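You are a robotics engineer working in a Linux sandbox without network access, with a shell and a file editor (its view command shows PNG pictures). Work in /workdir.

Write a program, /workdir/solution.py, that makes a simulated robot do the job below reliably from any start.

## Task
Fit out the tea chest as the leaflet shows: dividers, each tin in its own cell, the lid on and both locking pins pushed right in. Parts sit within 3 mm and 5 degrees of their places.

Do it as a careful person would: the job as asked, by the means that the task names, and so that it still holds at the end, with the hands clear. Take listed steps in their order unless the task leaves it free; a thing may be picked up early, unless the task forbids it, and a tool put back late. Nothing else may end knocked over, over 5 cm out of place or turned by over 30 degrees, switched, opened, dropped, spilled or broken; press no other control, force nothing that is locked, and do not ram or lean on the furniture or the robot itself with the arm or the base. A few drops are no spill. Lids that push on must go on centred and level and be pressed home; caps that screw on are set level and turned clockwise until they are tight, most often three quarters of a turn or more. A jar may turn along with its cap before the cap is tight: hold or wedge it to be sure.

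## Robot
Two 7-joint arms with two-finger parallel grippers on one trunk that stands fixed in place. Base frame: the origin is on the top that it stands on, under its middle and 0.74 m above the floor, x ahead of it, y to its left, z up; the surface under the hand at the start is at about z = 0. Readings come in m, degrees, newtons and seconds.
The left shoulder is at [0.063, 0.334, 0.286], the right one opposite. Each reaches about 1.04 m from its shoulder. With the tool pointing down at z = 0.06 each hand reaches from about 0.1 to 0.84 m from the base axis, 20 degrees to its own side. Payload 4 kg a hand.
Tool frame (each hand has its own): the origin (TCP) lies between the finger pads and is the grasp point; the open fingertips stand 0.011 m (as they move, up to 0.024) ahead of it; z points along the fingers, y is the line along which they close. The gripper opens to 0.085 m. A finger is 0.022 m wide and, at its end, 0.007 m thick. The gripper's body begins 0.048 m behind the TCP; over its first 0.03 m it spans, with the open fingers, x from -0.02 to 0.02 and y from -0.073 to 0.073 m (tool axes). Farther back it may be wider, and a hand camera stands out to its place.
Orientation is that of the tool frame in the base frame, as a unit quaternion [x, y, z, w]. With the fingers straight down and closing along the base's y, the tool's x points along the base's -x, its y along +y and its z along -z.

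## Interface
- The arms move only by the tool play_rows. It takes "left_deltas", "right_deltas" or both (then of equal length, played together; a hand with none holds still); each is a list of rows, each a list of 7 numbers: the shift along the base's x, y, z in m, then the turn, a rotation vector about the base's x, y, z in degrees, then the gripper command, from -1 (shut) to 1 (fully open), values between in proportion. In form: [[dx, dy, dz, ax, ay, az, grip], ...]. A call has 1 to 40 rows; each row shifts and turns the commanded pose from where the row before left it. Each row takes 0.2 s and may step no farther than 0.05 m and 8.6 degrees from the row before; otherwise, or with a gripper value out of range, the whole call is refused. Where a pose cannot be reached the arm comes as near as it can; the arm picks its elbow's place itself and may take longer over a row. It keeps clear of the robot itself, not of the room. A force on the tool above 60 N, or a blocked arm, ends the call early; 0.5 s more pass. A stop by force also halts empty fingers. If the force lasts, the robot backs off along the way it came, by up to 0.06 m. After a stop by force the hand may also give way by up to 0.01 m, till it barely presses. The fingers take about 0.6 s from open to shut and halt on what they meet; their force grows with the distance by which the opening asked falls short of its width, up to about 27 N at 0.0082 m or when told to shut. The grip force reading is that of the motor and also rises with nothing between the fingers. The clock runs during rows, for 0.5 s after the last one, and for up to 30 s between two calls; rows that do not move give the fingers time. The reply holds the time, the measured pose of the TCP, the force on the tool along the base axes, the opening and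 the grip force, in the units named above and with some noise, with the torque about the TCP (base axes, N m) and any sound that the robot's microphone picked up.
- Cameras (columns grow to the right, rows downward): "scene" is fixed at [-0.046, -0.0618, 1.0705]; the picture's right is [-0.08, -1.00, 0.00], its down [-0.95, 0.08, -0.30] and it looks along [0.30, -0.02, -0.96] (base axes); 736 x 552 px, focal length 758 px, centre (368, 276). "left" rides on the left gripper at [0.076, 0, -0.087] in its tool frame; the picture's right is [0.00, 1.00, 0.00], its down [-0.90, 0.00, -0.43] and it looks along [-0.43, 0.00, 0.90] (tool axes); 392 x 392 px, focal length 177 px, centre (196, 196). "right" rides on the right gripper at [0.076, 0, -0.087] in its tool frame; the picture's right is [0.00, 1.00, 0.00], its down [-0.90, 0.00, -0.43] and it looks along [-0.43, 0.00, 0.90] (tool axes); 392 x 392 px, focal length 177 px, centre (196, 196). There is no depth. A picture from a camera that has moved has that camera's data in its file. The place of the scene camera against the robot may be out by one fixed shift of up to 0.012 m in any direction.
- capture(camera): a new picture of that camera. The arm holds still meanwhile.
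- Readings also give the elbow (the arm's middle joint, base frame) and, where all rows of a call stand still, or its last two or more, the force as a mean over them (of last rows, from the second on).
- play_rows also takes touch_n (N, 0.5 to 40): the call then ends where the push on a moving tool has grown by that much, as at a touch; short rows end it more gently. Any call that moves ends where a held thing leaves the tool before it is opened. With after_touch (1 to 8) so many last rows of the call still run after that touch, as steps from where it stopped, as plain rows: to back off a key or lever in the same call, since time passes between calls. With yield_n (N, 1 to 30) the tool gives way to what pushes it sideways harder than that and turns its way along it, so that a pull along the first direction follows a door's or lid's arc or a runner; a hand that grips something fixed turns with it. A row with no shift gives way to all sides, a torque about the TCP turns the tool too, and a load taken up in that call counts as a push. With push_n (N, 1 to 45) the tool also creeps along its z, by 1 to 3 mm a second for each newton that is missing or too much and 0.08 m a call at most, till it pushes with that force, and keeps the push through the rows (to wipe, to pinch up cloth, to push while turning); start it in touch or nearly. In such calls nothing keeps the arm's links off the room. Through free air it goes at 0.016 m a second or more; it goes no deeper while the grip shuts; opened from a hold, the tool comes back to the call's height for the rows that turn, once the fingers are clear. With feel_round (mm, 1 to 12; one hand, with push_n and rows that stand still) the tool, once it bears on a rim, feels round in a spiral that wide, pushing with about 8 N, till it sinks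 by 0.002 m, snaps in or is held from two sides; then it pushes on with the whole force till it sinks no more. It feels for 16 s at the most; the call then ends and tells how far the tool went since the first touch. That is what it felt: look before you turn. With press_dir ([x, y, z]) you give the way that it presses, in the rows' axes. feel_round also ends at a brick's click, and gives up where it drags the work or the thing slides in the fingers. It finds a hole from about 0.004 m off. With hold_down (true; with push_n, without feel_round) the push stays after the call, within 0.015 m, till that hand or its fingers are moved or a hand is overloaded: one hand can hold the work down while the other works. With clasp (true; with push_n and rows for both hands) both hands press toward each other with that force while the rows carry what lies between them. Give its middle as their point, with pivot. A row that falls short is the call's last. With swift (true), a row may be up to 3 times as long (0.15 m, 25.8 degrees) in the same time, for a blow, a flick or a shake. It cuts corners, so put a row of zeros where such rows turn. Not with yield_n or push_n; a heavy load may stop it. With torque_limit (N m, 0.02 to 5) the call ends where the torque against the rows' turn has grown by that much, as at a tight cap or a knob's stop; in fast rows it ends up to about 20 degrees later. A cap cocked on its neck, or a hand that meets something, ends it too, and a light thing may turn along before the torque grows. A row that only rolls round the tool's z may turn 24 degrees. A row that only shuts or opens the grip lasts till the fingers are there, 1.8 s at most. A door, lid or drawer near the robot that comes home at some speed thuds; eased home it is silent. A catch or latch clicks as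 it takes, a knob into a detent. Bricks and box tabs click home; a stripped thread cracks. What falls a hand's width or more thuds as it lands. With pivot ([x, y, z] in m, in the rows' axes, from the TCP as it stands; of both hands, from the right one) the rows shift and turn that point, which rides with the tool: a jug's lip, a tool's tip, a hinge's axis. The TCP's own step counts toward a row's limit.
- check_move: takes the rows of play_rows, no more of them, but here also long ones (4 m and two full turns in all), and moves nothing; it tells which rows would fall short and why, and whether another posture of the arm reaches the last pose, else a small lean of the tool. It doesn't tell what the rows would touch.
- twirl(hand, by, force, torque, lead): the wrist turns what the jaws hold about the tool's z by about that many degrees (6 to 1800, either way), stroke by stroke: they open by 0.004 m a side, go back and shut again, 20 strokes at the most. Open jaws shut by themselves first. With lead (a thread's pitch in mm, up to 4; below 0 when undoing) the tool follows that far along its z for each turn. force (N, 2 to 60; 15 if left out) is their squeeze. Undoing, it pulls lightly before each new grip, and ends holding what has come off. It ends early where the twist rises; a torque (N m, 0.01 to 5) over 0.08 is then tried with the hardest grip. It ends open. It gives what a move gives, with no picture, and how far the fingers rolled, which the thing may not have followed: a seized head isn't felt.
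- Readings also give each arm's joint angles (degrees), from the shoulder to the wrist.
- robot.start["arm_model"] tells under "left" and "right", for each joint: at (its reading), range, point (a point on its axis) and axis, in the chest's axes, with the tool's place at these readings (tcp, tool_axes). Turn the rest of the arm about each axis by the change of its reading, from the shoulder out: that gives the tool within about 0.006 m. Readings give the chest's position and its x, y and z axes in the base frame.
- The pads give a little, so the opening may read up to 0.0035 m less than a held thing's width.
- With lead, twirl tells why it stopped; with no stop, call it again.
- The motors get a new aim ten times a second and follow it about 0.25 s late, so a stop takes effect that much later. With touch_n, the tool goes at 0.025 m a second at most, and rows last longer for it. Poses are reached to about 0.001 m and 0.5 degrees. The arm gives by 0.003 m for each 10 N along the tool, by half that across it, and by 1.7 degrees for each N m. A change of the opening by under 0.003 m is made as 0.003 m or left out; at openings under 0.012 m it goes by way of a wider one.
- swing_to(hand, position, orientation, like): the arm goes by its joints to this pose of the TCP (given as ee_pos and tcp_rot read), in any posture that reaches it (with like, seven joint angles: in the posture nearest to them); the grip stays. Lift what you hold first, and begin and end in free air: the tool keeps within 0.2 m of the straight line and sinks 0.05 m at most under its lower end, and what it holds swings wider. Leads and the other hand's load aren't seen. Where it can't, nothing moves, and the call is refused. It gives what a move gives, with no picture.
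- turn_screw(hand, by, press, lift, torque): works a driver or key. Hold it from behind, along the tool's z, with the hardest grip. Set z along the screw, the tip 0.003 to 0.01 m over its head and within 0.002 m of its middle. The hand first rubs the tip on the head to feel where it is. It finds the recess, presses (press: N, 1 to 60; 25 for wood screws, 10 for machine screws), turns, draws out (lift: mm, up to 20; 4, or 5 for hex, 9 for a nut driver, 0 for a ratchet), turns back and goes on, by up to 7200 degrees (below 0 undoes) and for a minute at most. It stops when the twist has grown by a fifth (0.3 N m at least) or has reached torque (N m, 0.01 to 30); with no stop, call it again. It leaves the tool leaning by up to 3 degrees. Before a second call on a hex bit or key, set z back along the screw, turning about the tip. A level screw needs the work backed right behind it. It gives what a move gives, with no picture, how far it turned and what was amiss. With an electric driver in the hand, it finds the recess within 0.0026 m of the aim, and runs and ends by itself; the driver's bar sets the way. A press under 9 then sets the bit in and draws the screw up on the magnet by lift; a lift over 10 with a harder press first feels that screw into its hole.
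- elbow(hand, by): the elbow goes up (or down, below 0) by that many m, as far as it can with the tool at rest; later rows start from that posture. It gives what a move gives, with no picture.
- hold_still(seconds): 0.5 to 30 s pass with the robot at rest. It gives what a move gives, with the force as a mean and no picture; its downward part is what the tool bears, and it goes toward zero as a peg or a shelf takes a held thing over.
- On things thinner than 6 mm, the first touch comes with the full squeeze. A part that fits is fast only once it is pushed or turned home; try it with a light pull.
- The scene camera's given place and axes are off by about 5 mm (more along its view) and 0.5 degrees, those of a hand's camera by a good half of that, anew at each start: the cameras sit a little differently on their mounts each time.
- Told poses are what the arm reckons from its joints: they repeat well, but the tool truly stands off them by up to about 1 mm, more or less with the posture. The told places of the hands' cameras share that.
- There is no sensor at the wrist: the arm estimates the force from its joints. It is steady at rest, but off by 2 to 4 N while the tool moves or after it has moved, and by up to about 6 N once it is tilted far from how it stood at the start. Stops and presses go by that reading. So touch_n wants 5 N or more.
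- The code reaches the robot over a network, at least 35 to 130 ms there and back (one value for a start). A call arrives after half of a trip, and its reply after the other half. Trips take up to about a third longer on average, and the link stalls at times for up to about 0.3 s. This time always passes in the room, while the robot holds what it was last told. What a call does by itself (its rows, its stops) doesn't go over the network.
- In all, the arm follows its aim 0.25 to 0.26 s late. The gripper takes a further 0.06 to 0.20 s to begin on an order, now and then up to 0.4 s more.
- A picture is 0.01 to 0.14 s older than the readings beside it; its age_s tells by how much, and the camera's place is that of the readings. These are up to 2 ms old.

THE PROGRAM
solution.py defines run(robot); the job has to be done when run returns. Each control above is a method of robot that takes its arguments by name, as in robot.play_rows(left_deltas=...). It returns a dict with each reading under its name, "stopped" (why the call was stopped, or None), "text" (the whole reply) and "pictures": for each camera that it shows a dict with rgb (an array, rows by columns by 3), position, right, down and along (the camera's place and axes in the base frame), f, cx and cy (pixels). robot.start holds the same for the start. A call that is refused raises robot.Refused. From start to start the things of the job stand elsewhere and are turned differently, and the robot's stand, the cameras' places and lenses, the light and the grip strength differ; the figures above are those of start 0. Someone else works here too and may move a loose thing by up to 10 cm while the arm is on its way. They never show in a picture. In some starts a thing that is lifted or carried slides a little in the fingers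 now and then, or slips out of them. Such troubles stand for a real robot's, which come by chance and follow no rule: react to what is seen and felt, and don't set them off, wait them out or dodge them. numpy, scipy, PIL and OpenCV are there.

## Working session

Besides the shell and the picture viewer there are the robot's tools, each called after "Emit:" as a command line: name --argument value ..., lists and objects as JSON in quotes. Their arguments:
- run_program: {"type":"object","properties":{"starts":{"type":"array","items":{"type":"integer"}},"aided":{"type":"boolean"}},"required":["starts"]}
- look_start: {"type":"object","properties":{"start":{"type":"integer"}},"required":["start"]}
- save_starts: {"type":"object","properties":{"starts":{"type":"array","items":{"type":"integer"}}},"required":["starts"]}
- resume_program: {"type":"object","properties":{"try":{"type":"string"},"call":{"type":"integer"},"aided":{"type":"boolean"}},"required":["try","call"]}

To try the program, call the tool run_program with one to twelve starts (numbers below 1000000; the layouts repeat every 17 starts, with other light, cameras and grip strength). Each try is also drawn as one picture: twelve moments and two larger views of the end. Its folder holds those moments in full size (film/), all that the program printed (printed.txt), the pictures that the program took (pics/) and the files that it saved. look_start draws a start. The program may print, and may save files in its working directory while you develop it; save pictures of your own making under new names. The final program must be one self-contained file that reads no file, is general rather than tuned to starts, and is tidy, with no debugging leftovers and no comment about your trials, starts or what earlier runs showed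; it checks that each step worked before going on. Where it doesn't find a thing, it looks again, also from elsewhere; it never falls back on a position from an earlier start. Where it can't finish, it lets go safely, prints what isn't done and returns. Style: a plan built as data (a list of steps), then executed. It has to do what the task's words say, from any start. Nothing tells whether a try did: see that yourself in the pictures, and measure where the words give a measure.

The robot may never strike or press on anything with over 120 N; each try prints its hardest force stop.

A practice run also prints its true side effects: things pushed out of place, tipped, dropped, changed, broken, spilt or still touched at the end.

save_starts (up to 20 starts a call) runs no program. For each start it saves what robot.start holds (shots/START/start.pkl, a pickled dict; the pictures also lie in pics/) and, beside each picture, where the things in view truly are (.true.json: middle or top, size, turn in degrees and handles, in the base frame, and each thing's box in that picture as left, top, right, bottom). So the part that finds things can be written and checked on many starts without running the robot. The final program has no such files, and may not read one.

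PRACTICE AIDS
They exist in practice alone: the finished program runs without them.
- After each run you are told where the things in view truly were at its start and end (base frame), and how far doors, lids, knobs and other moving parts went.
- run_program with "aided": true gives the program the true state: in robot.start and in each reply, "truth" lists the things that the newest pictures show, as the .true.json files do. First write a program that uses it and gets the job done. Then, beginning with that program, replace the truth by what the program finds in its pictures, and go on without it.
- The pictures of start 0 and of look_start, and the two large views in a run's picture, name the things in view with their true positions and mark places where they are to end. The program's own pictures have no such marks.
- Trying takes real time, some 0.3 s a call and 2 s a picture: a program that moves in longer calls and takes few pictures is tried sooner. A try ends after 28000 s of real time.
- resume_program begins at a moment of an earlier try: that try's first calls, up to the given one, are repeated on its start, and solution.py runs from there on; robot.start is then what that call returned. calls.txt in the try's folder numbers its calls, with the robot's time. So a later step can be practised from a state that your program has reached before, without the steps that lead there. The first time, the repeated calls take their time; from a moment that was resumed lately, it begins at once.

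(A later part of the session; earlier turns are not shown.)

```bash
cd /workdir && cat src/d2_vision.py src/e_kin.py
```

```text
# ---------------------------------------------------------------- fitting shapes to pictures

Evidence = namedtuple("Evidence", "owner by_part by_camera outline offset strength length")
Found = namedtuple("Found", "T support seen")
LOOSE = np.array([0.02, 0.02, 0.02, 0.3, 0.3, 0.3])
ON_ITS_SIDE = np.array([0.02, 0.02, 0.02, 1e-3, 0.05, 0.3])
IN_ITS_HOLE = np.array([0.01, 4e-4, 2e-4, 1e-3, 0.05, 0.02])
FLAT = np.array([0.02, 0.02, 1e-4, 2e-4, 2e-4, 0.3])
ONE_VIEW = np.array([0.02, 0.02, 0.02, 2e-3, 2e-3, 0.03])
HARDLY_TURNED = np.array([0.02, 0.02, 0.02, 0.025, 0.025, 0.025])
SEARCH = ((14, 400), (11, 120), (8, 50), (6, 24), (4, 12), (3, 8), (2, 8), (1.5, 8))
POLISH = ((4, 8), (3, 8), (2, 8), (1.5, 8), (1.5, 8))
TAPS = np.linspace(-1.5, 1.5, 19)
FAR = 9.0
SWELL = 0.6
SURE = 0.3
TINT = 70


def band(values, lo, hi, softness):
    return np.clip(np.minimum(values - lo, hi - values) / softness + 0.5, 0, 1)


def lookup(image, uv, interpolation=cv2.INTER_LINEAR):
    """An image's values at any array of pixel positions."""
    flat = uv.reshape(-1, 2).astype(np.float32)
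    padded = np.vstack([flat, np.zeros((1024 - len(flat) % 1024, 2), np.float32)]).reshape(-1, 1024, 2)
    values = cv2.remap(image, padded, None, interpolation, borderMode=cv2.BORDER_REPLICATE)
    return values.reshape(-1, *image.shape[2:])[:len(flat)].reshape(uv.shape[:-1] + image.shape[2:])


def gradient_products(image):
    gx, gy = (np.atleast_3d(cv2.Sobel(image, -1, *order, ksize=1)) for order in ((1, 0), (0, 1)))
    return np.dstack([(gx * gx).sum(2), (gx * gy).sum(2), (gy * gy).sum(2)])


def told_pose(picture):
    axes = np.array([picture[key] for key in ("right", "down", "along")]).T
    return pose(picture["position"], Rotation.from_matrix(axes).as_matrix())


class Camera:
    """A hand camera: how it truly sits against its told place, and its colour cast."""

    def __init__(self, mount):
        self.mount, self.correction = mount, np.eye(4)
        self.greys = []

    def balanced(self, rgb):
        """The picture scaled so that the bare table is about (1, 1, 1)."""
        pixels = cv2.blur(rgb, (3, 3))[::3, ::3].reshape(-1, 3).astype(np.float32)
        brightest = pixels.max(1)
        grey = pixels[(pixels.min(1) > 0.75 * brightest) & (brightest > 80) & (brightest < 250)]
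        if len(grey) > len(pixels) / 8 or not self.greys:
            self.greys.append(np.median(grey if len(grey) else pixels, 0))
        return rgb.astype(np.float32) / np.median(self.greys, 0).astype(np.float32)


class View:
    """One picture, with the furniture and the parts of the robot that stood in its way."""

    def __init__(self, picture, camera, tool, gap, blockers):
        self.told, self.camera, self.tool, self.gap = told_pose(picture), camera, tool, gap
        self.blockers = blockers + moved(tool, finger_boxes(gap))
        self.f, self.centre = picture["f"], np.array([picture["cx"], picture["cy"]]) - 0.5
        self.rgb = camera.balanced(np.asarray(picture["rgb"]))
        self.size = np.array(self.rgb.shape[1::-1])
        self.hsv = cv2.cvtColor(cv2.GaussianBlur(self.rgb, (0, 0), 0.8), cv2.COLOR_RGB2HSV)
        self.slopes, self.backdrop = {}, None

    @property
    def T(self):
        return self.told @ self.camera.correction

    def bearing(self, point):
        """The direction from a point to the camera."""
        return unit(self.T[:3, 3] - point)

    def pixels(self, local):
        return self.f * local[..., :2] / np.maximum(local[..., 2:], 1e-3) + self.centre

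    def project(self, points):
        local = apply(inv(self.T), points)
        return self.pixels(local), local[..., 2]

    def likeness(self, colour):
        """How well each pixel suits a colour, from 0 to 1."""
        hue, spread, saturation, value = COLOURS[colour]
        h, s, v = cv2.split(self.hsv)
        return (band((h - hue + 180) % 360 - 180, -spread, spread, 6) * band(s, *saturation, 0.08)
                * band(v, *value, 0.12))

    def slope(self, blur):
        """The colour gradient's products xx, xy and yy, in units of the picture's grain."""
        if blur not in self.slopes:
            smooth = np.sqrt(self.rgb + 0.05)
            smooth = cv2.GaussianBlur(cv2.medianBlur(smooth, 5) if blur > 1 else smooth, (0, 0), blur)
            products = gradient_products(smooth)
            self.slopes[blur] = products / np.median(products[..., 0] + products[..., 2])
        return self.slopes[blur]

    def draw_depths(self, depths, boxes):
        for box in moved(inv(self.T), boxes):
            half = box.half + box.radius * 0.9
            corners = apply(box.T, CORNERS * half)
            if corners[:, 2].max() < 0.02:
                continue
            uv = self.pixels(corners)
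            (u0, v0), (u1, v1) = np.clip([uv.min(0), uv.max(0) + 2], 0, self.size).astype(int)
            u, v = ((np.arange(a, b) - c) / self.f for a, b, c in zip((u0, v0), (u1, v1), self.centre))
            enter, leave = np.float32(0), np.float32(np.inf)
            for axis, h in zip(box.T[:3, :3].T, half):
                ray = np.add.outer(np.float32(v * axis[1]), np.float32(u * axis[0] + axis[2])) + 1e-12
                a, b = np.float32(axis @ box.T[:3, 3] - h) / ray, np.float32(axis @ box.T[:3, 3] + h) / ray
                enter, leave = np.maximum(enter, np.minimum(a, b)), np.minimum(leave, np.maximum(a, b))
            patch = depths[v0:v1, u0:u1]
            np.minimum(patch, enter, out=patch, where=(leave > enter) & (enter > 0))
        return depths

    def depths(self, boxes):
        """The depth of the nearest known thing at each pixel, with a small margin round each."""
        if self.backdrop is None:
            self.backdrop = self.draw_depths(np.full(self.size[::-1], FAR, np.float32), self.blockers)
            balls = linkage_balls(round(self.gap / MM))
            for (u, v), z, radius in zip(*self.project(apply(self.tool, balls[:, :3])), balls[:, 3]):
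                if z > 0.03 and radius < 0.02:
                    cv2.circle(self.backdrop, (int(u), int(v)), int(self.f * radius / z), 0, -1)
        return cv2.erode(self.draw_depths(self.backdrop.copy(), boxes), np.ones((3, 3), np.uint8))

    def shows(self, uv, depth, depths):
        inside = (depth > 0.02) & (uv > 3).all(-1) & (uv < self.size - 4).all(-1)
        return inside & (lookup(depths, uv, cv2.INTER_NEAREST) > depth - 3 * MM)


class Sight:
    """A view made ready for finding one colour among known things."""

    def __init__(self, view, colour, boxes):
        self.view, self.depths, self.likeness = view, view.depths(boxes), view.likeness(colour)
        self.tinted, self.layers = colour == "ivory", {}

    def layer(self, blur):
        """The slopes and the likeness. Ivory differs from the table by its tint alone, so that counts as an edge."""
        if blur not in self.layers:
            slope, likeness = self.view.slope(blur), cv2.GaussianBlur(self.likeness, (0, 0), blur)
            if self.tinted:
                slope = slope + TINT * blur * gradient_products(likeness)
            self.layers[blur] = np.dstack([slope, likeness])
        return self.layers[blur]

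    def evidence(self, shape, poses, reach):
        """For each edge sample in sight, how far off the best picture edge lies within reach pixels."""
        view = self.view
        count = max(70, len(shape.edges.points) * 8 // max(8, len(poses)))
        points, tangents, faces, smooth, lengths = (column[:count] for column in shape.edges)
        relative = inv(view.T) @ poses
        eyes = inv(relative)[:, :3, 3]
        facing = np.einsum("hi,mki->hmk", eyes, faces) > np.einsum("mi,mki->mk", points, faces)
        outline = facing[..., 0] != facing[..., 1]
        owner, k = np.nonzero(outline | (facing[..., 0] & ~smooth))
        R = relative[owner, :3, :3]
        local = np.einsum("nij,nj->ni", R, points[k]) + relative[owner, :3, 3]
        uv = view.pixels(local)
        ok = view.shows(uv, local[:, 2], self.depths)
        if len(shape.solids) > 1:
            ok &= ~hidden(points[k], eyes[owner], shape.solids)
        owner, k, R, local, uv = owner[ok], k[ok], R[ok], local[ok], uv[ok]

        across = np.cross(tangents[k], unit(eyes[owner] - points[k]))
        length = lengths[k] * np.linalg.norm(across, axis=1) * view.f / local[:, 2] * len(shape.edges.points) / len(points)
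        across = unit(across) * np.where(np.einsum("ni,nki->n", across, faces[k]) < 0, -1, 1)[:, None]
        seen_across = np.einsum("nij,nj->ni", R, across)
        normal = unit(seen_across[:, :2])
        gain = view.f / (local[:, 2:] * np.linalg.norm(seen_across[:, :2], axis=1, keepdims=True) + 1e-9)
        return Evidence(owner, gain * np.c_[across, np.cross(points[k], across)],
                        -gain * np.c_[seen_across, np.cross(local, seen_across)], outline[owner, k],
                        *self.best_edge(uv, normal, outline[owner, k], reach), length)

    def best_edge(self, uv, normal, outline, reach):
        """Searches along each outward normal for an edge with the part's colour on its inner side."""
        span = max(reach, 3)
        taps = (TAPS * span).astype(np.float32)
        layer = self.layer(0.8 if reach < 5 else 1.3 if reach < 10 else 2.0)
        xx, xy, yy, likeness = np.moveaxis(lookup(layer, uv[:, None] + taps[:, None] * normal[:, None]), -1, 0)
        nx, ny = normal.T[:, :, None].astype(np.float32)
        power = (nx * nx * xx + 2 * nx * ny * xy + ny * ny * yy)
        clean = np.maximum(0, 3 * power - 2 * (xx + yy))[:, 3:-3]
        inner, outer = likeness[:, :-6], likeness[:, 6:]
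        suits = np.where(outline[:, None], inner * (1 - 0.55 * outer), 0.45 * np.minimum(inner, outer))
        peak = (power[:, 3:-3] >= power[:, 2:-4]) & (power[:, 3:-3] > power[:, 4:-2])
        response = peak * clean / (clean + 6) * (0.12 + 0.88 * suits)
        best = (response * np.exp(-0.5 * (taps[3:-3] / (0.7 * reach)) ** 2)).argmax(1)
        each = np.arange(len(uv))
        a, b, c = (np.sqrt(np.maximum(power[each, best + i], 0)) for i in (2, 3, 4))
        nudge = np.clip(0.5 * (a - c) / np.minimum(a - 2 * b + c, -1e-6), -0.5, 0.5)
        return taps[best + 3] + nudge * (taps[1] - taps[0]), response[each, best]


def trust(evidence, reach):
    return evidence.length * evidence.strength / (1 + (2.5 * evidence.offset / reach) ** 2) / reach ** 2


def prior_along(R, freedom):
    """The prior for a pose that is free by so much along and about the axes of a frame in which it is turned by R."""
    to_frame = np.kron(np.eye(2), R)
    return to_frame.T @ np.diag(freedom ** -2.0) @ to_frame


def fit(shape, poses, sights, stages=POLISH, freedom=LOOSE):
    """Draws each pose onto the edges in the pictures, and returns the best ones in order.

    A stage is (reach in pixels, poses kept). Freedom tells how far a pose may stray, along and
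    about the shape's own axes, or is the matrix of that prior. A seventh unknown is how far
    the lens makes outlines swell.
    """
    poses = np.array(poses).reshape(-1, 4, 4)
    strayed = np.zeros((len(poses), 7))
    prior = block_diag(np.diag(freedom ** -2.0) if freedom.ndim == 1 else freedom, SWELL ** -2)
    for reach, keep in stages:
        found = Evidence(*map(np.concatenate, zip(*[sight.evidence(shape, poses, reach) for sight in sights])))
        total = csr_matrix((np.ones(len(found.owner)), (found.owner, np.arange(len(found.owner)))),
                           (len(poses), len(found.owner)))
        J = np.c_[found.by_part, found.outline]
        weighted = J * trust(found, reach)[:, None]
        normal = (total @ (weighted[:, :, None] * J[:, None, :]).reshape(-1, 49)).reshape(-1, 7, 7) + prior
        step = np.linalg.solve(normal, (total @ (weighted * found.offset[:, None]) - strayed @ prior)[..., None])[..., 0]
        left = found.offset - np.einsum("ni,ni->n", J, step[found.owner])
        seen = total @ found.length
        support = total @ (found.length * found.strength * np.exp(-0.5 * (left / (0.3 * reach + 0.3)) ** 2))
        support = support / (seen + 0.15 * seen.max() + 1e-9) * 1.15
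        order = np.argsort(-support)[:keep]
        step[:, 6] = 0
        poses, strayed = (poses @ twist(step[:, :6]))[order], (strayed + step)[order]
    return [Found(*values) for values in zip(poses, support[order], seen[order])]


def weight(found):
    """The length of edge that speaks for a fit, less what would be matched by chance."""
    return (found.support - 0.15) * found.seen


def scattered(T, step, heights=(0,)):
    """Poses all round one. Parallel edges close together can hold a single fit in the wrong place."""
    shifts = step * np.array(list(product((0, -1, 1, -2, 2), (0, -1, 1, -2, 2), heights)))
    return pose(shifts) @ T


def calibrate(camera, shape, T, sights):
    """Corrects a camera's mount from views all round a level shape. Returns the shape's pose and the mean support.

    The shape is first fitted to each view alone, and the pose and mount then made to agree with those fits.
    """
    def seen(poses, reach):
        return [sight.evidence(shape, own[None], reach) for sight, own in zip(sights, poses)]

    def solve(J, offsets, weights):
        step = np.linalg.solve(J.T * weights @ J + prior, J.T * weights @ offsets - prior @ strayed)
        return step, offsets - J @ step

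    prior = np.diag(np.r_[FLAT, 0.003, 0.003, 0.007, [0.006] * 3] ** -2.0)
    strayed = np.r_[np.zeros(6), untwist(camera.correction)]
    alone = [fit(shape, scattered(T, 4 * MM, (0, -2, 2)), [sight], SEARCH[2:], ONE_VIEW)[0].T for sight in sights]
    for reach in (None, 3, 2, 2, 1.5, 1.5):
        poses = [T] * len(sights) if reach else alone
        each = seen(poses, reach or 2)
        found = Evidence(*map(np.concatenate, zip(*each)))
        J = np.c_[found.by_part, found.by_camera]
        offsets = found.offset - np.concatenate([e.by_part @ untwist(inv(own) @ T) for e, own in zip(each, poses)])
        weights = trust(found, reach or 2)
        step, left = solve(J, offsets, weights)
        for scale in () if reach else (4, 3, 2, 1, 1):
            step, left = solve(J, offsets, weights / (1 + (left / scale) ** 2))
        strayed += step
        T, camera.correction = T @ twist(step[:6]), camera.correction @ twist(step[6:])
    return T, found.length * found.strength @ np.exp(-0.5 * (left / 0.75) ** 2) / found.length.sum()


def votes(sights, maps, points, radius):
    """How much each point looks like the middle of a patch of that radius in all of the maps."""
    total, count = np.zeros(len(points)), np.zeros(len(points))
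    for sight, image in zip(sights, maps):
        view, table = sight.view, cv2.integral(image)
        uv, depth = view.project(points)
        ok = view.shows(uv, depth - radius, sight.depths)
        means = []
        for scale in (1, 3):
            half = (scale * radius * view.f / depth[ok])[:, None]
            (u0, v0), (u1, v1) = (np.clip(uv[ok] + 1 + s * half + (s > 0), 0, view.size).astype(int).T for s in (-1, 1))
            means.append((table[v1, u1] - table[v0, u1] - table[v1, u0] + table[v0, u0]) / ((u1 - u0) * (v1 - v0)))
        weight = np.minimum(1, 0.3 / depth[ok]) ** 2
        total[ok] += weight * np.sqrt(np.maximum(0, means[0] - 0.8 * means[1]))
        count[ok] += weight
    return total / (count + 0.4)


def dark_print(sight):
    """Where dark print stands on a pale ground: all that tells a white thing from the table."""
    grey = cv2.GaussianBlur(sight.view.rgb.mean(2), (0, 0), 0.7)
    ground = cv2.morphologyEx(grey, cv2.MORPH_CLOSE, np.ones((9, 9)))
    pale = cv2.erode(cv2.morphologyEx(sight.likeness, cv2.MORPH_CLOSE, np.ones((3, 3))), np.ones((7, 7)))
    dark = cv2.morphologyEx(cv2.blur(1 - grey / (ground + 0.02), (3, 3)), cv2.MORPH_OPEN, np.ones((3, 3)))
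    unexplained = cv2.erode(sight.depths, np.ones((9, 9))) >= FAR
    return unexplained * pale * np.clip(14 * dark - 0.5, 0, 1)


def lettering(T, sights):
    """How much more print shows where a tin at this pose has print than where it is plain."""
    means = []
    for patches in (TIN_PRINTED, TIN_PLAIN):
        points, normals = apply(T, patches[:, :3]), patches[:, 3:] @ T[:3, :3].T
        total, count = 0.0, 3.0
        for sight in sights:
            uv, depth = sight.view.project(points)
            facing = np.einsum("ni,ni->n", normals, sight.view.bearing(points))
            weight = sight.view.shows(uv, depth, sight.depths) * np.clip(facing - 0.25, 0, 1) * (0.2 / depth) ** 2
            xx, _, yy = lookup(sight.view.slope(0.8), uv).T
            total, count = total + weight @ ((xx + yy) / (xx + yy + 12)), count + weight.sum()
        means.append(total / count)
    return means[0] - means[1]


def notches(slots, T, sights):
    """How much more a divider's slots stand out from the wood beside them than if it lay the other way up."""
    points = np.array([slots, slots * (1, 1, -1)]) + np.outer([0, -7.5 * MM, 7.5 * MM], EX)[:, None, None]
    total, count = 0.0, 0.3
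    for sight in sights:
        uv, depth = sight.view.project(apply(T, points))
        facing = abs(T[:3, 1] @ sight.view.bearing(T[:3, 3]))
        weight = sight.view.shows(uv, depth, sight.depths).all((0, 1)) * facing * (0.2 / depth[0, 0]) ** 2
        colours = np.sqrt(lookup(sight.view.rgb, uv) + 0.05)
        this_way, other_way = np.minimum(1, 4 * np.linalg.norm(colours[1:] - colours[0], axis=-1).min(0))
        total, count = total + weight @ (this_way - other_way), count + weight.sum()
    return total / count


def peaks(points, scores, spacing, count):
    chosen, scores = [], scores.copy()
    while len(chosen) < count and scores.max() > 0.08:
        chosen.append(points[scores.argmax()])
        scores[np.linalg.norm((points - chosen[-1])[:, :2], axis=1) < spacing] = 0
    return chosen


def guesses(shape, point, ground):
    """Poses of a shape lying in any way with its middle over a point, and level all round it."""
    poses = pose(R=[turn(EZ, yaw) for yaw in range(0, 180, 18)])[:, None] @ shape.rests
    poses[..., :2, 3] += point[:2] - apply(poses, shape.middle)[..., :2]
    ring = pose(np.array([turn(EZ, angle) @ EX * min(0.7 * shape.girth, 0.025) for angle in range(0, 360, 60)]))
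    return raised(np.vstack([*poses, *(ring[:, None] @ poses[:, 0])]), ground + 5 * MM)


def settled(shape, T, slack):
    """The pose set square if it lies on a face to within slack degrees, and lifted out of the table."""
    up = T[2, :3]
    face = np.eye(3)[np.abs(up).argmax()] * np.sign(up[np.abs(up).argmax()])
    if up @ face > np.cos(np.radians(slack)):
        T = T @ pose(shape.middle) @ twist([0, 0, 0, *np.cross(face, up)]) @ pose(-shape.middle)
    return raised(T, max(0, -lowest(T, shape.hull)))


def filled(shape, T, sights):
    """The share of a pose's inside that shows the colour sought."""
    box = shape.solids[0]
    points = apply(T @ box.T, np.random.default_rng(0).uniform(-0.95, 0.95, (150, 3)) * box.half)
    shares = []
    for sight in sights:
        uv, depth = sight.view.project(points)
        shares.append(lookup(sight.likeness, uv[sight.view.shows(uv, depth, sight.depths)]))
    shares = np.concatenate(shares)
    return shares.sum() / (len(shares) + 10)


def shown_share(points, sights):
    """How much each point shows the colour sought, over the views in which nothing hides it."""
    total, count = 0.0, 1e-6
    for sight in sights:
        uv, depth = sight.view.project(points)
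        shown = sight.view.shows(uv, depth, sight.depths)
        total, count = total + shown * lookup(sight.likeness, uv), count + shown
    return total / count


def colour_share(colour, points, normal, views):
    """The share of some points on a flat face that shows a colour, over the views that face it."""
    shares = [lookup(view.likeness(colour), view.project(points)[0]).mean()
              for view in views if view.bearing(points[0]) @ normal > 0.3]
    return np.mean(shares) if shares else 0.0


# ---------------------------------------------------------------- kinematics

def spin(axis, angles):
    """Rotation matrices about one axis, for an array of angles in radians."""
    K = np.cross(np.eye(3), axis)
    a = np.asarray(angles)[..., None, None]
    return np.eye(3) + np.sin(a) * K + (1 - np.cos(a)) * (K @ K)


def euler_zyz(R, sign):
    return np.stack([np.arctan2(sign * R[..., 1, 2], sign * R[..., 0, 2]),
                     sign * np.arccos(np.clip(R[..., 2, 2], -1, 1)),
                     np.arctan2(sign * R[..., 2, 1], -sign * R[..., 2, 0])], -1)


class Chain:
    """Forward and inverse kinematics of one arm. Joint angles are in degrees."""

    def __init__(self, model, origin):
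        self.limits = np.array(model["range"], float)
        self.axes = unit(model["axis"])
        self.points = np.array(model["point"]) + origin
        rotation = Rotation.from_matrix(np.array(model["tool_axes"]).T).as_matrix()
        self.tool = pose(np.array(model["tcp"]) + origin, rotation)
        self.tool, self.points, self.axes = self.forward(-np.array(model["at"]))
        self.signs = np.sign(self.axes[:, 1] + self.axes[:, 2])
        self.shoulder = np.r_[self.points[0, :2], self.points[1, 2]]
        self.upper, self.fore = np.diff(self.points[[1, 3, 5], 2])
        self.hand = self.tool[2, 3] - self.points[5, 2]

    def forward(self, q):
        """The tool's pose and each joint's point and axis, for any array of postures."""
        q = np.radians(q)
        R = np.broadcast_to(np.eye(3), q.shape[:-1] + (3, 3))
        t = np.zeros(q.shape[:-1] + (3,))
        points, axes = [], []
        for j in range(7):
            points.append(R @ self.points[j] + t)
            axes.append(R @ self.axes[j])
            R = R @ spin(self.axes[j], q[..., j])
            t = points[-1] - R @ self.points[j]
        T = np.zeros(q.shape[:-1] + (4, 4))
        T[..., :3, :3] = R @ self.tool[:3, :3]
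        T[..., :3, 3] = R @ self.tool[:3, 3] + t
        T[..., 3, 3] = 1
        return T, np.stack(points, -2), np.stack(axes, -2)

    def settle(self, q, T, steps=4):
        """The postures nearest to q that reach the poses T, and the distance left."""
        for _ in range(steps):
            now, points, axes = self.forward(q)
            D = T[..., :3, :3] @ np.swapaxes(now[..., :3, :3], -1, -2)
            angle = 0.5 * (D[..., [2, 0, 1], [1, 2, 0]] - D[..., [1, 2, 0], [2, 0, 1]])
            error = np.concatenate([T[..., :3, 3] - now[..., :3, 3], 0.3 * angle], -1)
            Jt = np.concatenate([np.cross(axes, now[..., None, :3, 3] - points), 0.3 * axes], -1)
            gram = np.swapaxes(Jt, -1, -2) @ Jt + 1e-4 * np.eye(6)
            q = q + np.degrees(Jt @ np.linalg.solve(gram, error[..., None]))[..., 0]
        return q, np.linalg.norm(error, axis=-1)

    def postures(self, T, swivels):
        """Postures for the poses T: one for each elbow swivel and shoulder branch."""
        T = T[..., None, :, :]
        span = T[..., :3, 3] - self.hand * T[..., :3, 2] - self.shoulder
        d = np.clip(np.linalg.norm(span, axis=-1, keepdims=True), 0.15, self.upper + self.fore - 0.002)
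        n = unit(span)
        along = (self.upper ** 2 - self.fore ** 2 + d ** 2) / (2 * d)
        up = unit(EZ - n * n[..., 2:])
        psi = np.radians(swivels)[:, None]
        elbow = along * n + np.sqrt(self.upper ** 2 - along ** 2) * (np.cos(psi) * up + np.sin(psi) * np.cross(n, up))
        z, fore = unit(elbow), unit(d * n - elbow)
        y = unit(np.cross(z, fore))
        upper = np.stack([np.cross(y, z), y, z], -1)
        bend = np.arccos(np.clip((z * fore).sum(-1), -1, 1))
        wrist = np.swapaxes(upper @ spin(EY, bend), -1, -2) @ T[..., :3, :3] @ self.tool[:3, :3].T
        q = np.concatenate([np.concatenate([euler_zyz(upper, s), bend[..., None], euler_zyz(wrist, 1)], -1)
                            for s in (1, -1)], -2)
        return np.degrees(q) * self.signs

    def slack(self, q):
        """Degrees left to the nearest joint limit."""
        return np.minimum(q - self.limits[:, 0], self.limits[:, 1] - q).min(-1)
```

```bash
cd /workdir && cat src/f_arm.py src/g_parts.py
```

```text
# ---------------------------------------------------------------- moving one arm

SWIVELS = np.array([0.0, 15, -15, 30, -30, 48, -48])
JOINT_WEIGHTS = np.array([1.0, 1.0, 0.7, 0.7, 0.4, 0.4, 0.25])
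PARKED = np.array([0.0, -12, 0, 50, 0, 62, 0])
CLUTTER_TOP, CRUISE = 0.09, 0.106
LINK_RADII = np.array([0.05, 0.05, 0.05, 0.07, 0.048, 0.045, 0.045, 0.062])


class Slipped(Setback):
    """The held part has left the fingers."""


class Arm:
    """One arm: its readings, its plain moves and its routes past the obstacles."""

    def __init__(self, robot, name, readings):
        self.robot, self.name, self.readings = robot, name, readings
        self.chain = Chain(robot.start["arm_model"][name], np.array(robot.start["chest position"]))
        self.side = np.sign(self.chain.shoulder[1])
        self.aim, self.opening = self.T, FULL_GAP
        self.load, self.least_gap = None, 0.0
        self.trail = [self.q]
        shoulder = self.chain.shoulder
        self.column = [capsule(shoulder * (1, 1, 0), shoulder, 0.05), capsule(shoulder - 0.03 * EZ, shoulder, 0.07)]

    def read(self, key):
        return np.array(self.readings[f"{self.name}_{key}"], float)

    @property
    def q(self):
        return self.read("joint angles")

    @property
    def T(self):
        return pose(self.read("ee_pos"), Rotation.from_quat(self.read("tcp_rot")).as_matrix())

    @property
    def gap(self):
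        return float(self.read("finger_gap"))

    @property
    def parked(self):
        return np.r_[(PARKED * self.chain.signs)[:6], self.q[6]]

    def links(self, q):
        points = self.chain.forward(q)[1]
        return self.column + [capsule(points[1], points[3], 0.06), capsule(points[3], points[5], 0.055)]

    def body(self, q, gap=FULL_GAP):
        """The whole arm in a posture, as an obstacle for the other one."""
        return self.links(q) + moved(self.chain.forward(q)[0], PALM + finger_boxes(gap))

    def balls(self):
        """The hand with what it holds, in the tool frame."""
        balls = hand_balls(self.gap)
        return balls if self.load is None else np.vstack([balls, self.load])

    # ---- plain moves

    def call(self, control, **arguments):
        reply = getattr(self.robot, control)(**arguments)
        self.readings.update({key: value for key, value in reply.items() if key.startswith(HANDS)})
        self.aim, stopped = self.T, reply["stopped"]
        if self.load is not None and (self.gap < self.least_gap or "left the tool" in (stopped or "")):
            self.load = None
            raise Slipped("it slipped out of the fingers")
        return stopped

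    def rows(self, shift, rotation, step, sway):
        count = int(max(2, np.ceil(np.linalg.norm(shift) / step), np.ceil(np.linalg.norm(rotation) / 5)))
        k = np.arange(count + 1)[:, None]
        path = k / count * shift
        if sway:
            round_line = np.c_[np.cos(k * np.pi / 4), np.sin(k * np.pi / 4)] @ aimed(shift)[:, :2].T
            path += sway * np.minimum(1, np.minimum(k, count - k) / 3) * round_line
        rest = [*(np.array(rotation) / count), 2 * self.opening / FULL_GAP - 1]
        return [[float(value) for value in (*row, *rest)] for row in np.diff(path, axis=0)]

    def shift(self, shift, rotation=(0, 0, 0), step=0.02, sway=0.0, **guards):
        """A move by so much, straight or swaying round its line. Returns why it was stopped, if it was.

        The tool comes to rest a little off its aim each time, so the aim is reckoned over several moves.
        """
        turned = Rotation.from_rotvec(rotation, degrees=True).as_matrix() @ self.aim[:3, :3]
        expected, rows = pose(self.aim[:3, 3] + shift, turned), self.rows(shift, rotation, step, sway)
        for i in range(0, len(rows), 40):
            stopped = self.call("play_rows", **{f"{self.name}_deltas": rows[i:i + 40]}, **guards)
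            if stopped:
                return stopped
        length, angle = apart(expected, self.T)
        if length < 1.5 * MM and angle < 1:
            self.aim = expected @ twist(0.45 * untwist(inv(expected) @ self.T))
        return None

    def move(self, T, **guards):
        rotation = Rotation.from_matrix(T[:3, :3] @ self.aim[:3, :3].T).as_rotvec(degrees=True)
        return self.shift(T[:3, 3] - self.aim[:3, 3], rotation, **guards)

    def go(self, T, **guards):
        """A straight move through what should be free air, repeated until the tool is there."""
        for _ in range(3):
            if self.move(T, **guards):
                raise Setback(f"the {self.name} hand met something")
            length, angle = apart(self.aim, T)
            if length < 0.45 * MM and angle < 0.25:
                return
        if length > 2 * MM or angle > 1.5:
            raise Setback(f"the {self.name} hand fell short of its aim")

    def rise(self):
        """Lifts the hand straight up until it is over everything on the table."""
        height = CRUISE - lowest(self.T, self.balls())
        if height > 2 * MM:
            self.shift(height * EZ)

    def set_gap(self, gap):
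        self.opening = float(np.clip(gap, 0, FULL_GAP))
        self.shift(np.zeros(3))

    def swing(self, q, splits=2):
        """Goes to a posture by the joints, in halves if the way is long or refused. False if that fails too."""
        T, halfway = self.chain.forward(q)[0], (self.q + q) / 2
        if np.abs(q - self.q)[:6].max() > 65:
            return self.swing(halfway, splits) and self.swing(q, splits)
        try:
            stopped = self.call("swing_to", hand=self.name, position=T[:3, 3].tolist(),
                                orientation=Rotation.from_matrix(T[:3, :3]).as_quat().tolist(), like=q.tolist())
        except self.robot.Refused:
            return splits > 0 and self.swing(halfway, splits - 1) and self.swing(q, splits - 1)
        if stopped:
            raise Setback(f"the {self.name} arm was stopped on its way")
        self.trail = self.trail[-9:] + [self.q]
        return np.abs(q - self.q).max() < 30

    # ---- postures and routes

    def link_room(self, q, walls):
        """The clearance of the upper arm and the forearm."""
        points = self.chain.forward(q)[1]
        shoulder, elbow, wrist = (points[..., j, None, :] for j in (1, 3, 5))
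        t = np.array([0.25, 0.5, 0.75, 1.0])[:, None]
        fore = elbow + t * (wrist - elbow)
        centres = np.concatenate([shoulder + t * (elbow - shoulder), fore], -2)
        return np.minimum(clearance(centres, LINK_RADII, walls), clearance(fore, LINK_RADII[4:], self.column))

    def postures(self, tracks, walls):
        """For each track of poses, the best posture at its first pose and how awkward the track is.

        The elbow keeps its swivel along a track. A track that cannot be followed costs infinity.
        """
        tracks = np.asarray(tracks)
        q = self.chain.postures(tracks, SWIVELS)
        span = np.linalg.norm(tracks[..., :3, 3] - self.chain.hand * tracks[..., :3, 2] - self.chain.shoulder, axis=-1)
        slack = self.chain.slack(q).min(1)
        fit = (slack > 4) & (np.abs(q[..., 2]) < 125).all(1) & (np.abs(np.diff(q, axis=1)) < 70).all((1, 3))
        stretch = self.chain.upper + self.chain.fore - span.max(1)[:, None]
        fit &= stretch > 0.012
        room = np.zeros(fit.shape)
        if fit.any():
            room[fit] = self.link_room(np.swapaxes(q, 1, 2)[fit], walls).min(1)
        wrist_slack = 175 - np.abs(q[..., 6]).max(1)
        cost = (np.maximum(0, 16 - slack) / 12 + np.maximum(0, 30 - wrist_slack) / 30 + (0.04 - room) * 30
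                + np.tile(np.abs(SWIVELS), 2) / 60 + np.abs(q[:, 0, :, 2]) / 150
                + np.maximum(0, 15 - q[..., 5].min(1)) / 20 + np.maximum(0, 0.03 - stretch) * 60)
        cost = np.where(fit & (room > 0.012), cost, np.inf)
        best, each = cost.argmin(1), np.arange(len(tracks))
        return q[each, 0, best], cost[each, best]

    def effort(self, q, start=None):
        return np.linalg.norm((q - (self.q if start is None else start)) * JOINT_WEIGHTS, axis=-1) / 100

    def room(self, q, walls, things):
        """The clearance of the whole arm in each of some postures."""
        hand = room_for(self.chain.forward(q)[0], self.balls(), walls + things + self.column, 0.025)
        return np.minimum(hand, self.link_room(q, walls))

    def waypoints(self, ends):
        """Postures by way of which one end may be reached from the other."""
        T = self.chain.forward(ends)[0]
        inward = unit((self.chain.shoulder + (0.35, -0.1 * self.side, 0) - T[:, :3, 3]) * (1, 1, 0))
        postures = []
        for height, pull in ((0.03, 0), (0.07, 0.02), (0.12, 0.06), (0.2, 0.12)):
            high = self.chain.settle(ends, pose(height * EZ + pull * inward) @ T, 8)[0]
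            middle = high.mean(0)
            postures += [*high, self.chain.settle(middle, raised(self.chain.forward(middle)[0], height), 8)[0]]
        for (lean, bend), swing in product(((10, 90), (-15, 115), (-12, 50)), (0, 0.5, 1)):
            ready = np.array([0, lean, 0, bend, 0, 80, 0]) * self.chain.signs
            postures += [np.r_[swing * end[0], ready[1:6], end[6]] for end in ends]
        chance = np.random.default_rng(0)
        between = ends[0] + chance.uniform(size=(40, 1)) * (ends[1] - ends[0])
        postures = np.vstack([postures, between + chance.normal(0, 22, between.shape)])
        return postures[self.chain.slack(postures) > 2]

    def route(self, goal, walls, things):
        """The shortest chain of postures that leads to the goal with room to spare, or None."""
        ends = np.array([self.q, goal])
        vias = self.waypoints(ends)
        stops = np.vstack([ends, vias[self.room(vias, walls, things) > 0.018]])
        needs = np.minimum(0.012, self.room(stops, walls, things) - 2 * MM)
        lengths, clear = self.effort(stops[:, None], stops) + 0.15, set()
        for _ in range(150):
            onward, path = dijkstra(lengths, indices=1, return_predecessors=True)[1], [0]
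            if onward[0] < 0:
                break
            while path[-1] != 1:
                path.append(onward[path[-1]])
            for a, b in sorted(set(zip(path, path[1:])) - clear):
                count = 3 + int(np.abs((stops[b] - stops[a]) * np.maximum(JOINT_WEIGHTS, 0.5)).max() / 2)
                if self.room(np.linspace(stops[a], stops[b], count), walls, things).min() < needs[[a, b]].min():
                    lengths[a, b] = lengths[b, a] = np.inf
                    break
                clear.add((a, b))
            else:
                return stops[path[1:]]
        return None

    def travel(self, goal, walls, things):
        """Swings to a posture. False where there is no route or the robot refuses it."""
        stops = self.route(goal, walls, things)
        return stops is not None and all(self.swing(q) for q in stops)


# ---------------------------------------------------------------- the parts and the plan

class Grip(NamedTuple):
    T: np.ndarray  # the tool in the part's frame
    width: float
    cost: float
    by_feel: bool  # the fingertips first feel for what the part lies on
    give: float  # how much less than the width the shut fingers may read


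def pinches(tip, closing, approach, width, cost=0.0, by_feel=False, give=3.6):
    """The tool, either way round, with the ends of its pads on both sides of a point. All in mm."""
    place = np.multiply(tip, MM) - approach * fingertip(width * MM)
    return [Grip(pose(place, np.array([np.cross(y, approach), y, approach]).T), width * MM, cost, by_feel, give * MM)
            for y in (closing, -closing)]


def leaning(closing, angle):
    return turn(closing, angle) @ -EZ


def end_grips(x):
    """Grips that leave a divider's middle free: across its edges from either side, and by its faces."""
    across = [pinches(((x + off) * end, 1.3 * side, 0), EZ, side * EY, 40, abs(off) / 20, True, 1.2)
              for off, end, side in product((0, 14, -10), (1, -1), (1, -1))]
    faces = [pinches((x * end, 0, z), EY, leaning(EY, angle), 4.6, 0.5) for end in (1, -1)
             for z, angles in ((6, range(-60, 61, 30)), (-6, (120, 150, -150, -120))) for angle in angles]
    return [grip for pair in across + faces for grip in pair]


TIN_GRIPS = [grip for closing, width in ((EX, 47), (EY, 37)) for angle in range(-180, 180, 15)
             for height, cost in ((21.5, 0.5), (17.5, 0), (6, 0), (-6, 0), (-17.5, 0.2))
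             if abs(angle) < 35 and height > 10 or abs(angle) > 20 and height < 20
             for grip in pinches((0, 0, height), closing, leaning(closing, angle), width, cost)]
TIN_GRIPS += [grip for approach in (turn(EZ, angle) @ EX for angle in range(0, 360, 15))
              for grip in pinches(0 * approach, EZ, approach, 63, 0.5)]
DIVIDER_GRIPS = [grip for angle in range(-45, 46, 15) for height, cost in ((4, 0), (9, 0.5))
                 for grip in pinches((0, 0, height), EY, leaning(EY, angle), 4.6, cost)]
LID_GRIPS = [grip for closing in (turn(EZ, yaw) @ EY for yaw in range(0, 180, 30)) for angle in (0, 15, -15)
             for grip in pinches((0, 0, 54), closing, leaning(closing, angle), 26, abs(angle) / 15)]
PIN_GRIPS = [grip._replace(cost=angle / 10 + 3 * (grip.T[0, 0] < 0)) for angle in (0, 10)
             for grip in pinches((13.5, 0, -2.5), EY, leaning(EY, angle), 12, by_feel=True, give=1.0)]


class Kind(NamedTuple):
    """How one kind of part is found and fitted. Directions and poses are in its own frame."""
    shape: Shape
    heights: tuple  # at which its middle is sought
    lookalikes: np.ndarray  # poses that a first fit may have mistaken for the right one
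    freedom: np.ndarray = LOOSE
    seated_freedom: np.ndarray = LOOSE
    slack: float = 4  # a smaller tilt than this is taken for none
    face: np.ndarray = 0 * EY  # the normal of a face that should not be seen edge-on
    way_up: Callable = None  # from a pose and sights; below zero if the part lies the other way up
    rival: Shape = None  # another part of the same colour
    holder: list = []  # the rack or cradle that it comes in
    racked_height: float = 0.0  # at which it is taken to stand upright unless the pictures clearly speak against it
    grips: list = []
    passing_grips: list = []  # from which the other hand can take it over
    openings: tuple = (18 * MM, 9 * MM)  # how much wider than the part the fingers come to it
    blind_strokes: int = 0  # how many are tried before the other camera measures the part in the fingers
    way_out: np.ndarray = EZ
    stroke: float = 0.06  # from outside its place to home
    mouth: tuple = (0.05, 0.036)  # how far short of home it may catch, in stages
    sways: tuple = (0, 0, 0.8 * MM, 1.2 * MM, 1.6 * MM)  # through that stretch, stroke by stroke
    inside: float = 0.013  # this near to home it cannot have caught on the way in
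    firm: float = 16  # newtons that press it home
    push_point: tuple = (0, 0, 0)  # for the shut fingertips, in mm


QUARTER_TURNS = pose(R=[LEVEL, turn(EZ, 90)])
# A divider may be mistaken for one that is slid along it, swung about one of its long edges, or the other way up.
SLID_OR_SWUNG = np.vstack([pose(np.outer(np.arange(-70, 71, 10) * MM, EX))]
                          + [[pose(z * EZ, turn(EX, angle)) @ pose(-z * EZ) for angle in range(20, 360, 20)]
                             for z in (0.02, -0.02)])
SLID_OR_SWUNG = np.vstack([SLID_OR_SWUNG, SLID_OR_SWUNG @ pose(R=turn(EX, 180))])
SPUN = np.array([pose(x * EX, turn(EZ, yaw)) @ pose(-x * EX) for x in (0.0075, 0.0015) for yaw in range(0, 360, 20)])
THE_CHEST = Kind(CHEST, (0.035,), QUARTER_TURNS, FLAT)
LONG = Kind(LONG_DIVIDER, (0.006, 0.022, 0.04), SLID_OR_SWUNG, slack=1.5, face=EY,
            way_up=lambda T, sights: notches(LONG_SLOTS, T, sights) + 0.1, rival=SHORT_DIVIDER,
            holder=[block((44 * end, -23, -29), (56 * end, 23, -8)) for end in (1, -1)],
            racked_height=0.029, grips=DIVIDER_GRIPS, passing_grips=end_grips(55), push_point=(0, 0, 20))
SHORT = LONG._replace(shape=SHORT_DIVIDER, rival=LONG_DIVIDER, passing_grips=end_grips(52),
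                      way_up=lambda T, sights: notches(SHORT_SLOTS, T, sights) + 0.1)
TEA_TIN = Kind(TIN, (0.025, 0.044, 0.062, 0.071), QUARTER_TURNS,
               way_up=lambda T, sights: lettering(T, sights) + 0.1 * T[2, 2], grips=TIN_GRIPS, blind_strokes=1,
               push_point=(0, 0, TIN_HALF[2]))
THE_LID = Kind(LID, (0.04,), QUARTER_TURNS, slack=2, grips=LID_GRIPS, openings=(26 * MM,), stroke=0.04,
               mouth=(0.02, 0.01), inside=0.006, push_point=(0, 0, KNOB_TOP))
LOCKING_PIN = Kind(PIN, (0.006, 0.018), SPUN, ON_ITS_SIDE, IN_ITS_HOLE, 14,
                   holder=[block((2, -12, -19), (13, 12, -PIN_RADIUS))], racked_height=0.019,
                   grips=PIN_GRIPS, openings=(7 * MM,), blind_strokes=3, way_out=EX, stroke=0.018, mouth=(13.5 * MM, 7.5 * MM, 1.5 * MM),
                   sways=(0.8 * MM, 1.2 * MM, 1.6 * MM), inside=3.5 * MM, firm=10, push_point=(PIN_HEAD + 11, 0, -7))

Step = namedtuple("Step", "name kind colour place")


def in_chest(x, y, z, yaw):
    """A pose in the chest's frame, from mm: x runs from the brass plate to the back, y to the left."""
    return pose(np.multiply((x, y, z), MM), turn(EZ, yaw))


def tin_step(colour, x, y):
    return Step(f"{colour} tin", TEA_TIN, colour, in_chest(x, y, CHEST_FLOOR + TIN_HALF[2], 90))


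# In the leaflet's order. The outer tins of a row go in first, which leaves room for the fingers.
PLAN = [
    Step("back long divider", LONG, "maple", in_chest(22.5, 0, CHEST_FLOOR + 20, 90)),
    Step("front long divider", LONG, "maple", in_chest(-22.5, 0, CHEST_FLOOR + 20, 90)),
    Step("left short divider", SHORT, "maple", in_chest(0, 27.5, CHEST_FLOOR + 20, 0)),
    Step("right short divider", SHORT, "maple", in_chest(0, -27.5, CHEST_FLOOR + 20, 0)),
    tin_step("red", 45, 55), tin_step("yellow", 45, -55), tin_step("blue", 45, 0),
    tin_step("green", 0, 55), tin_step("orange", 0, -55), tin_step("black", 0, 0),
    tin_step("purple", -45, 55), tin_step("pink", -45, -55), tin_step("white", -45, 0),
    Step("lid", THE_LID, "walnut", in_chest(0, 0, LID_SEAT, 0)),
    Step("left pin", LOCKING_PIN, "ivory", in_chest(0, LID_HALF[1], LID_SEAT + HOLE_HEIGHT, 90)),
    Step("right pin", LOCKING_PIN, "ivory", in_chest(0, -LID_HALF[1], LID_SEAT + HOLE_HEIGHT, -90)),
]
# The pins fit loosely, so work on one may shake the other out.
LOOK_AGAIN = ["left pin", "right pin"]


class Part:
    """A thing of the job and where it is believed to be: on the table, in a hand or in the chest."""

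    def __init__(self, step):
        self.name, self.kind, self.colour, self.place = step
        self.shape = self.kind.shape
        self.carrier, self.local = None, None
        self.decoys = []  # places at which it was sought in vain

    @property
    def T(self):
        return self.local if self.carrier is None else self.carrier.T @ self.local

    @property
    def middle(self):
        return apply(self.T, self.shape.middle)

    @property
    def boxes(self):
        return [] if self.local is None else moved(self.T, self.shape.solids)

    def believe(self, T, carrier=None):
        self.carrier, self.local = carrier, T if carrier is None else inv(carrier.T) @ T
```

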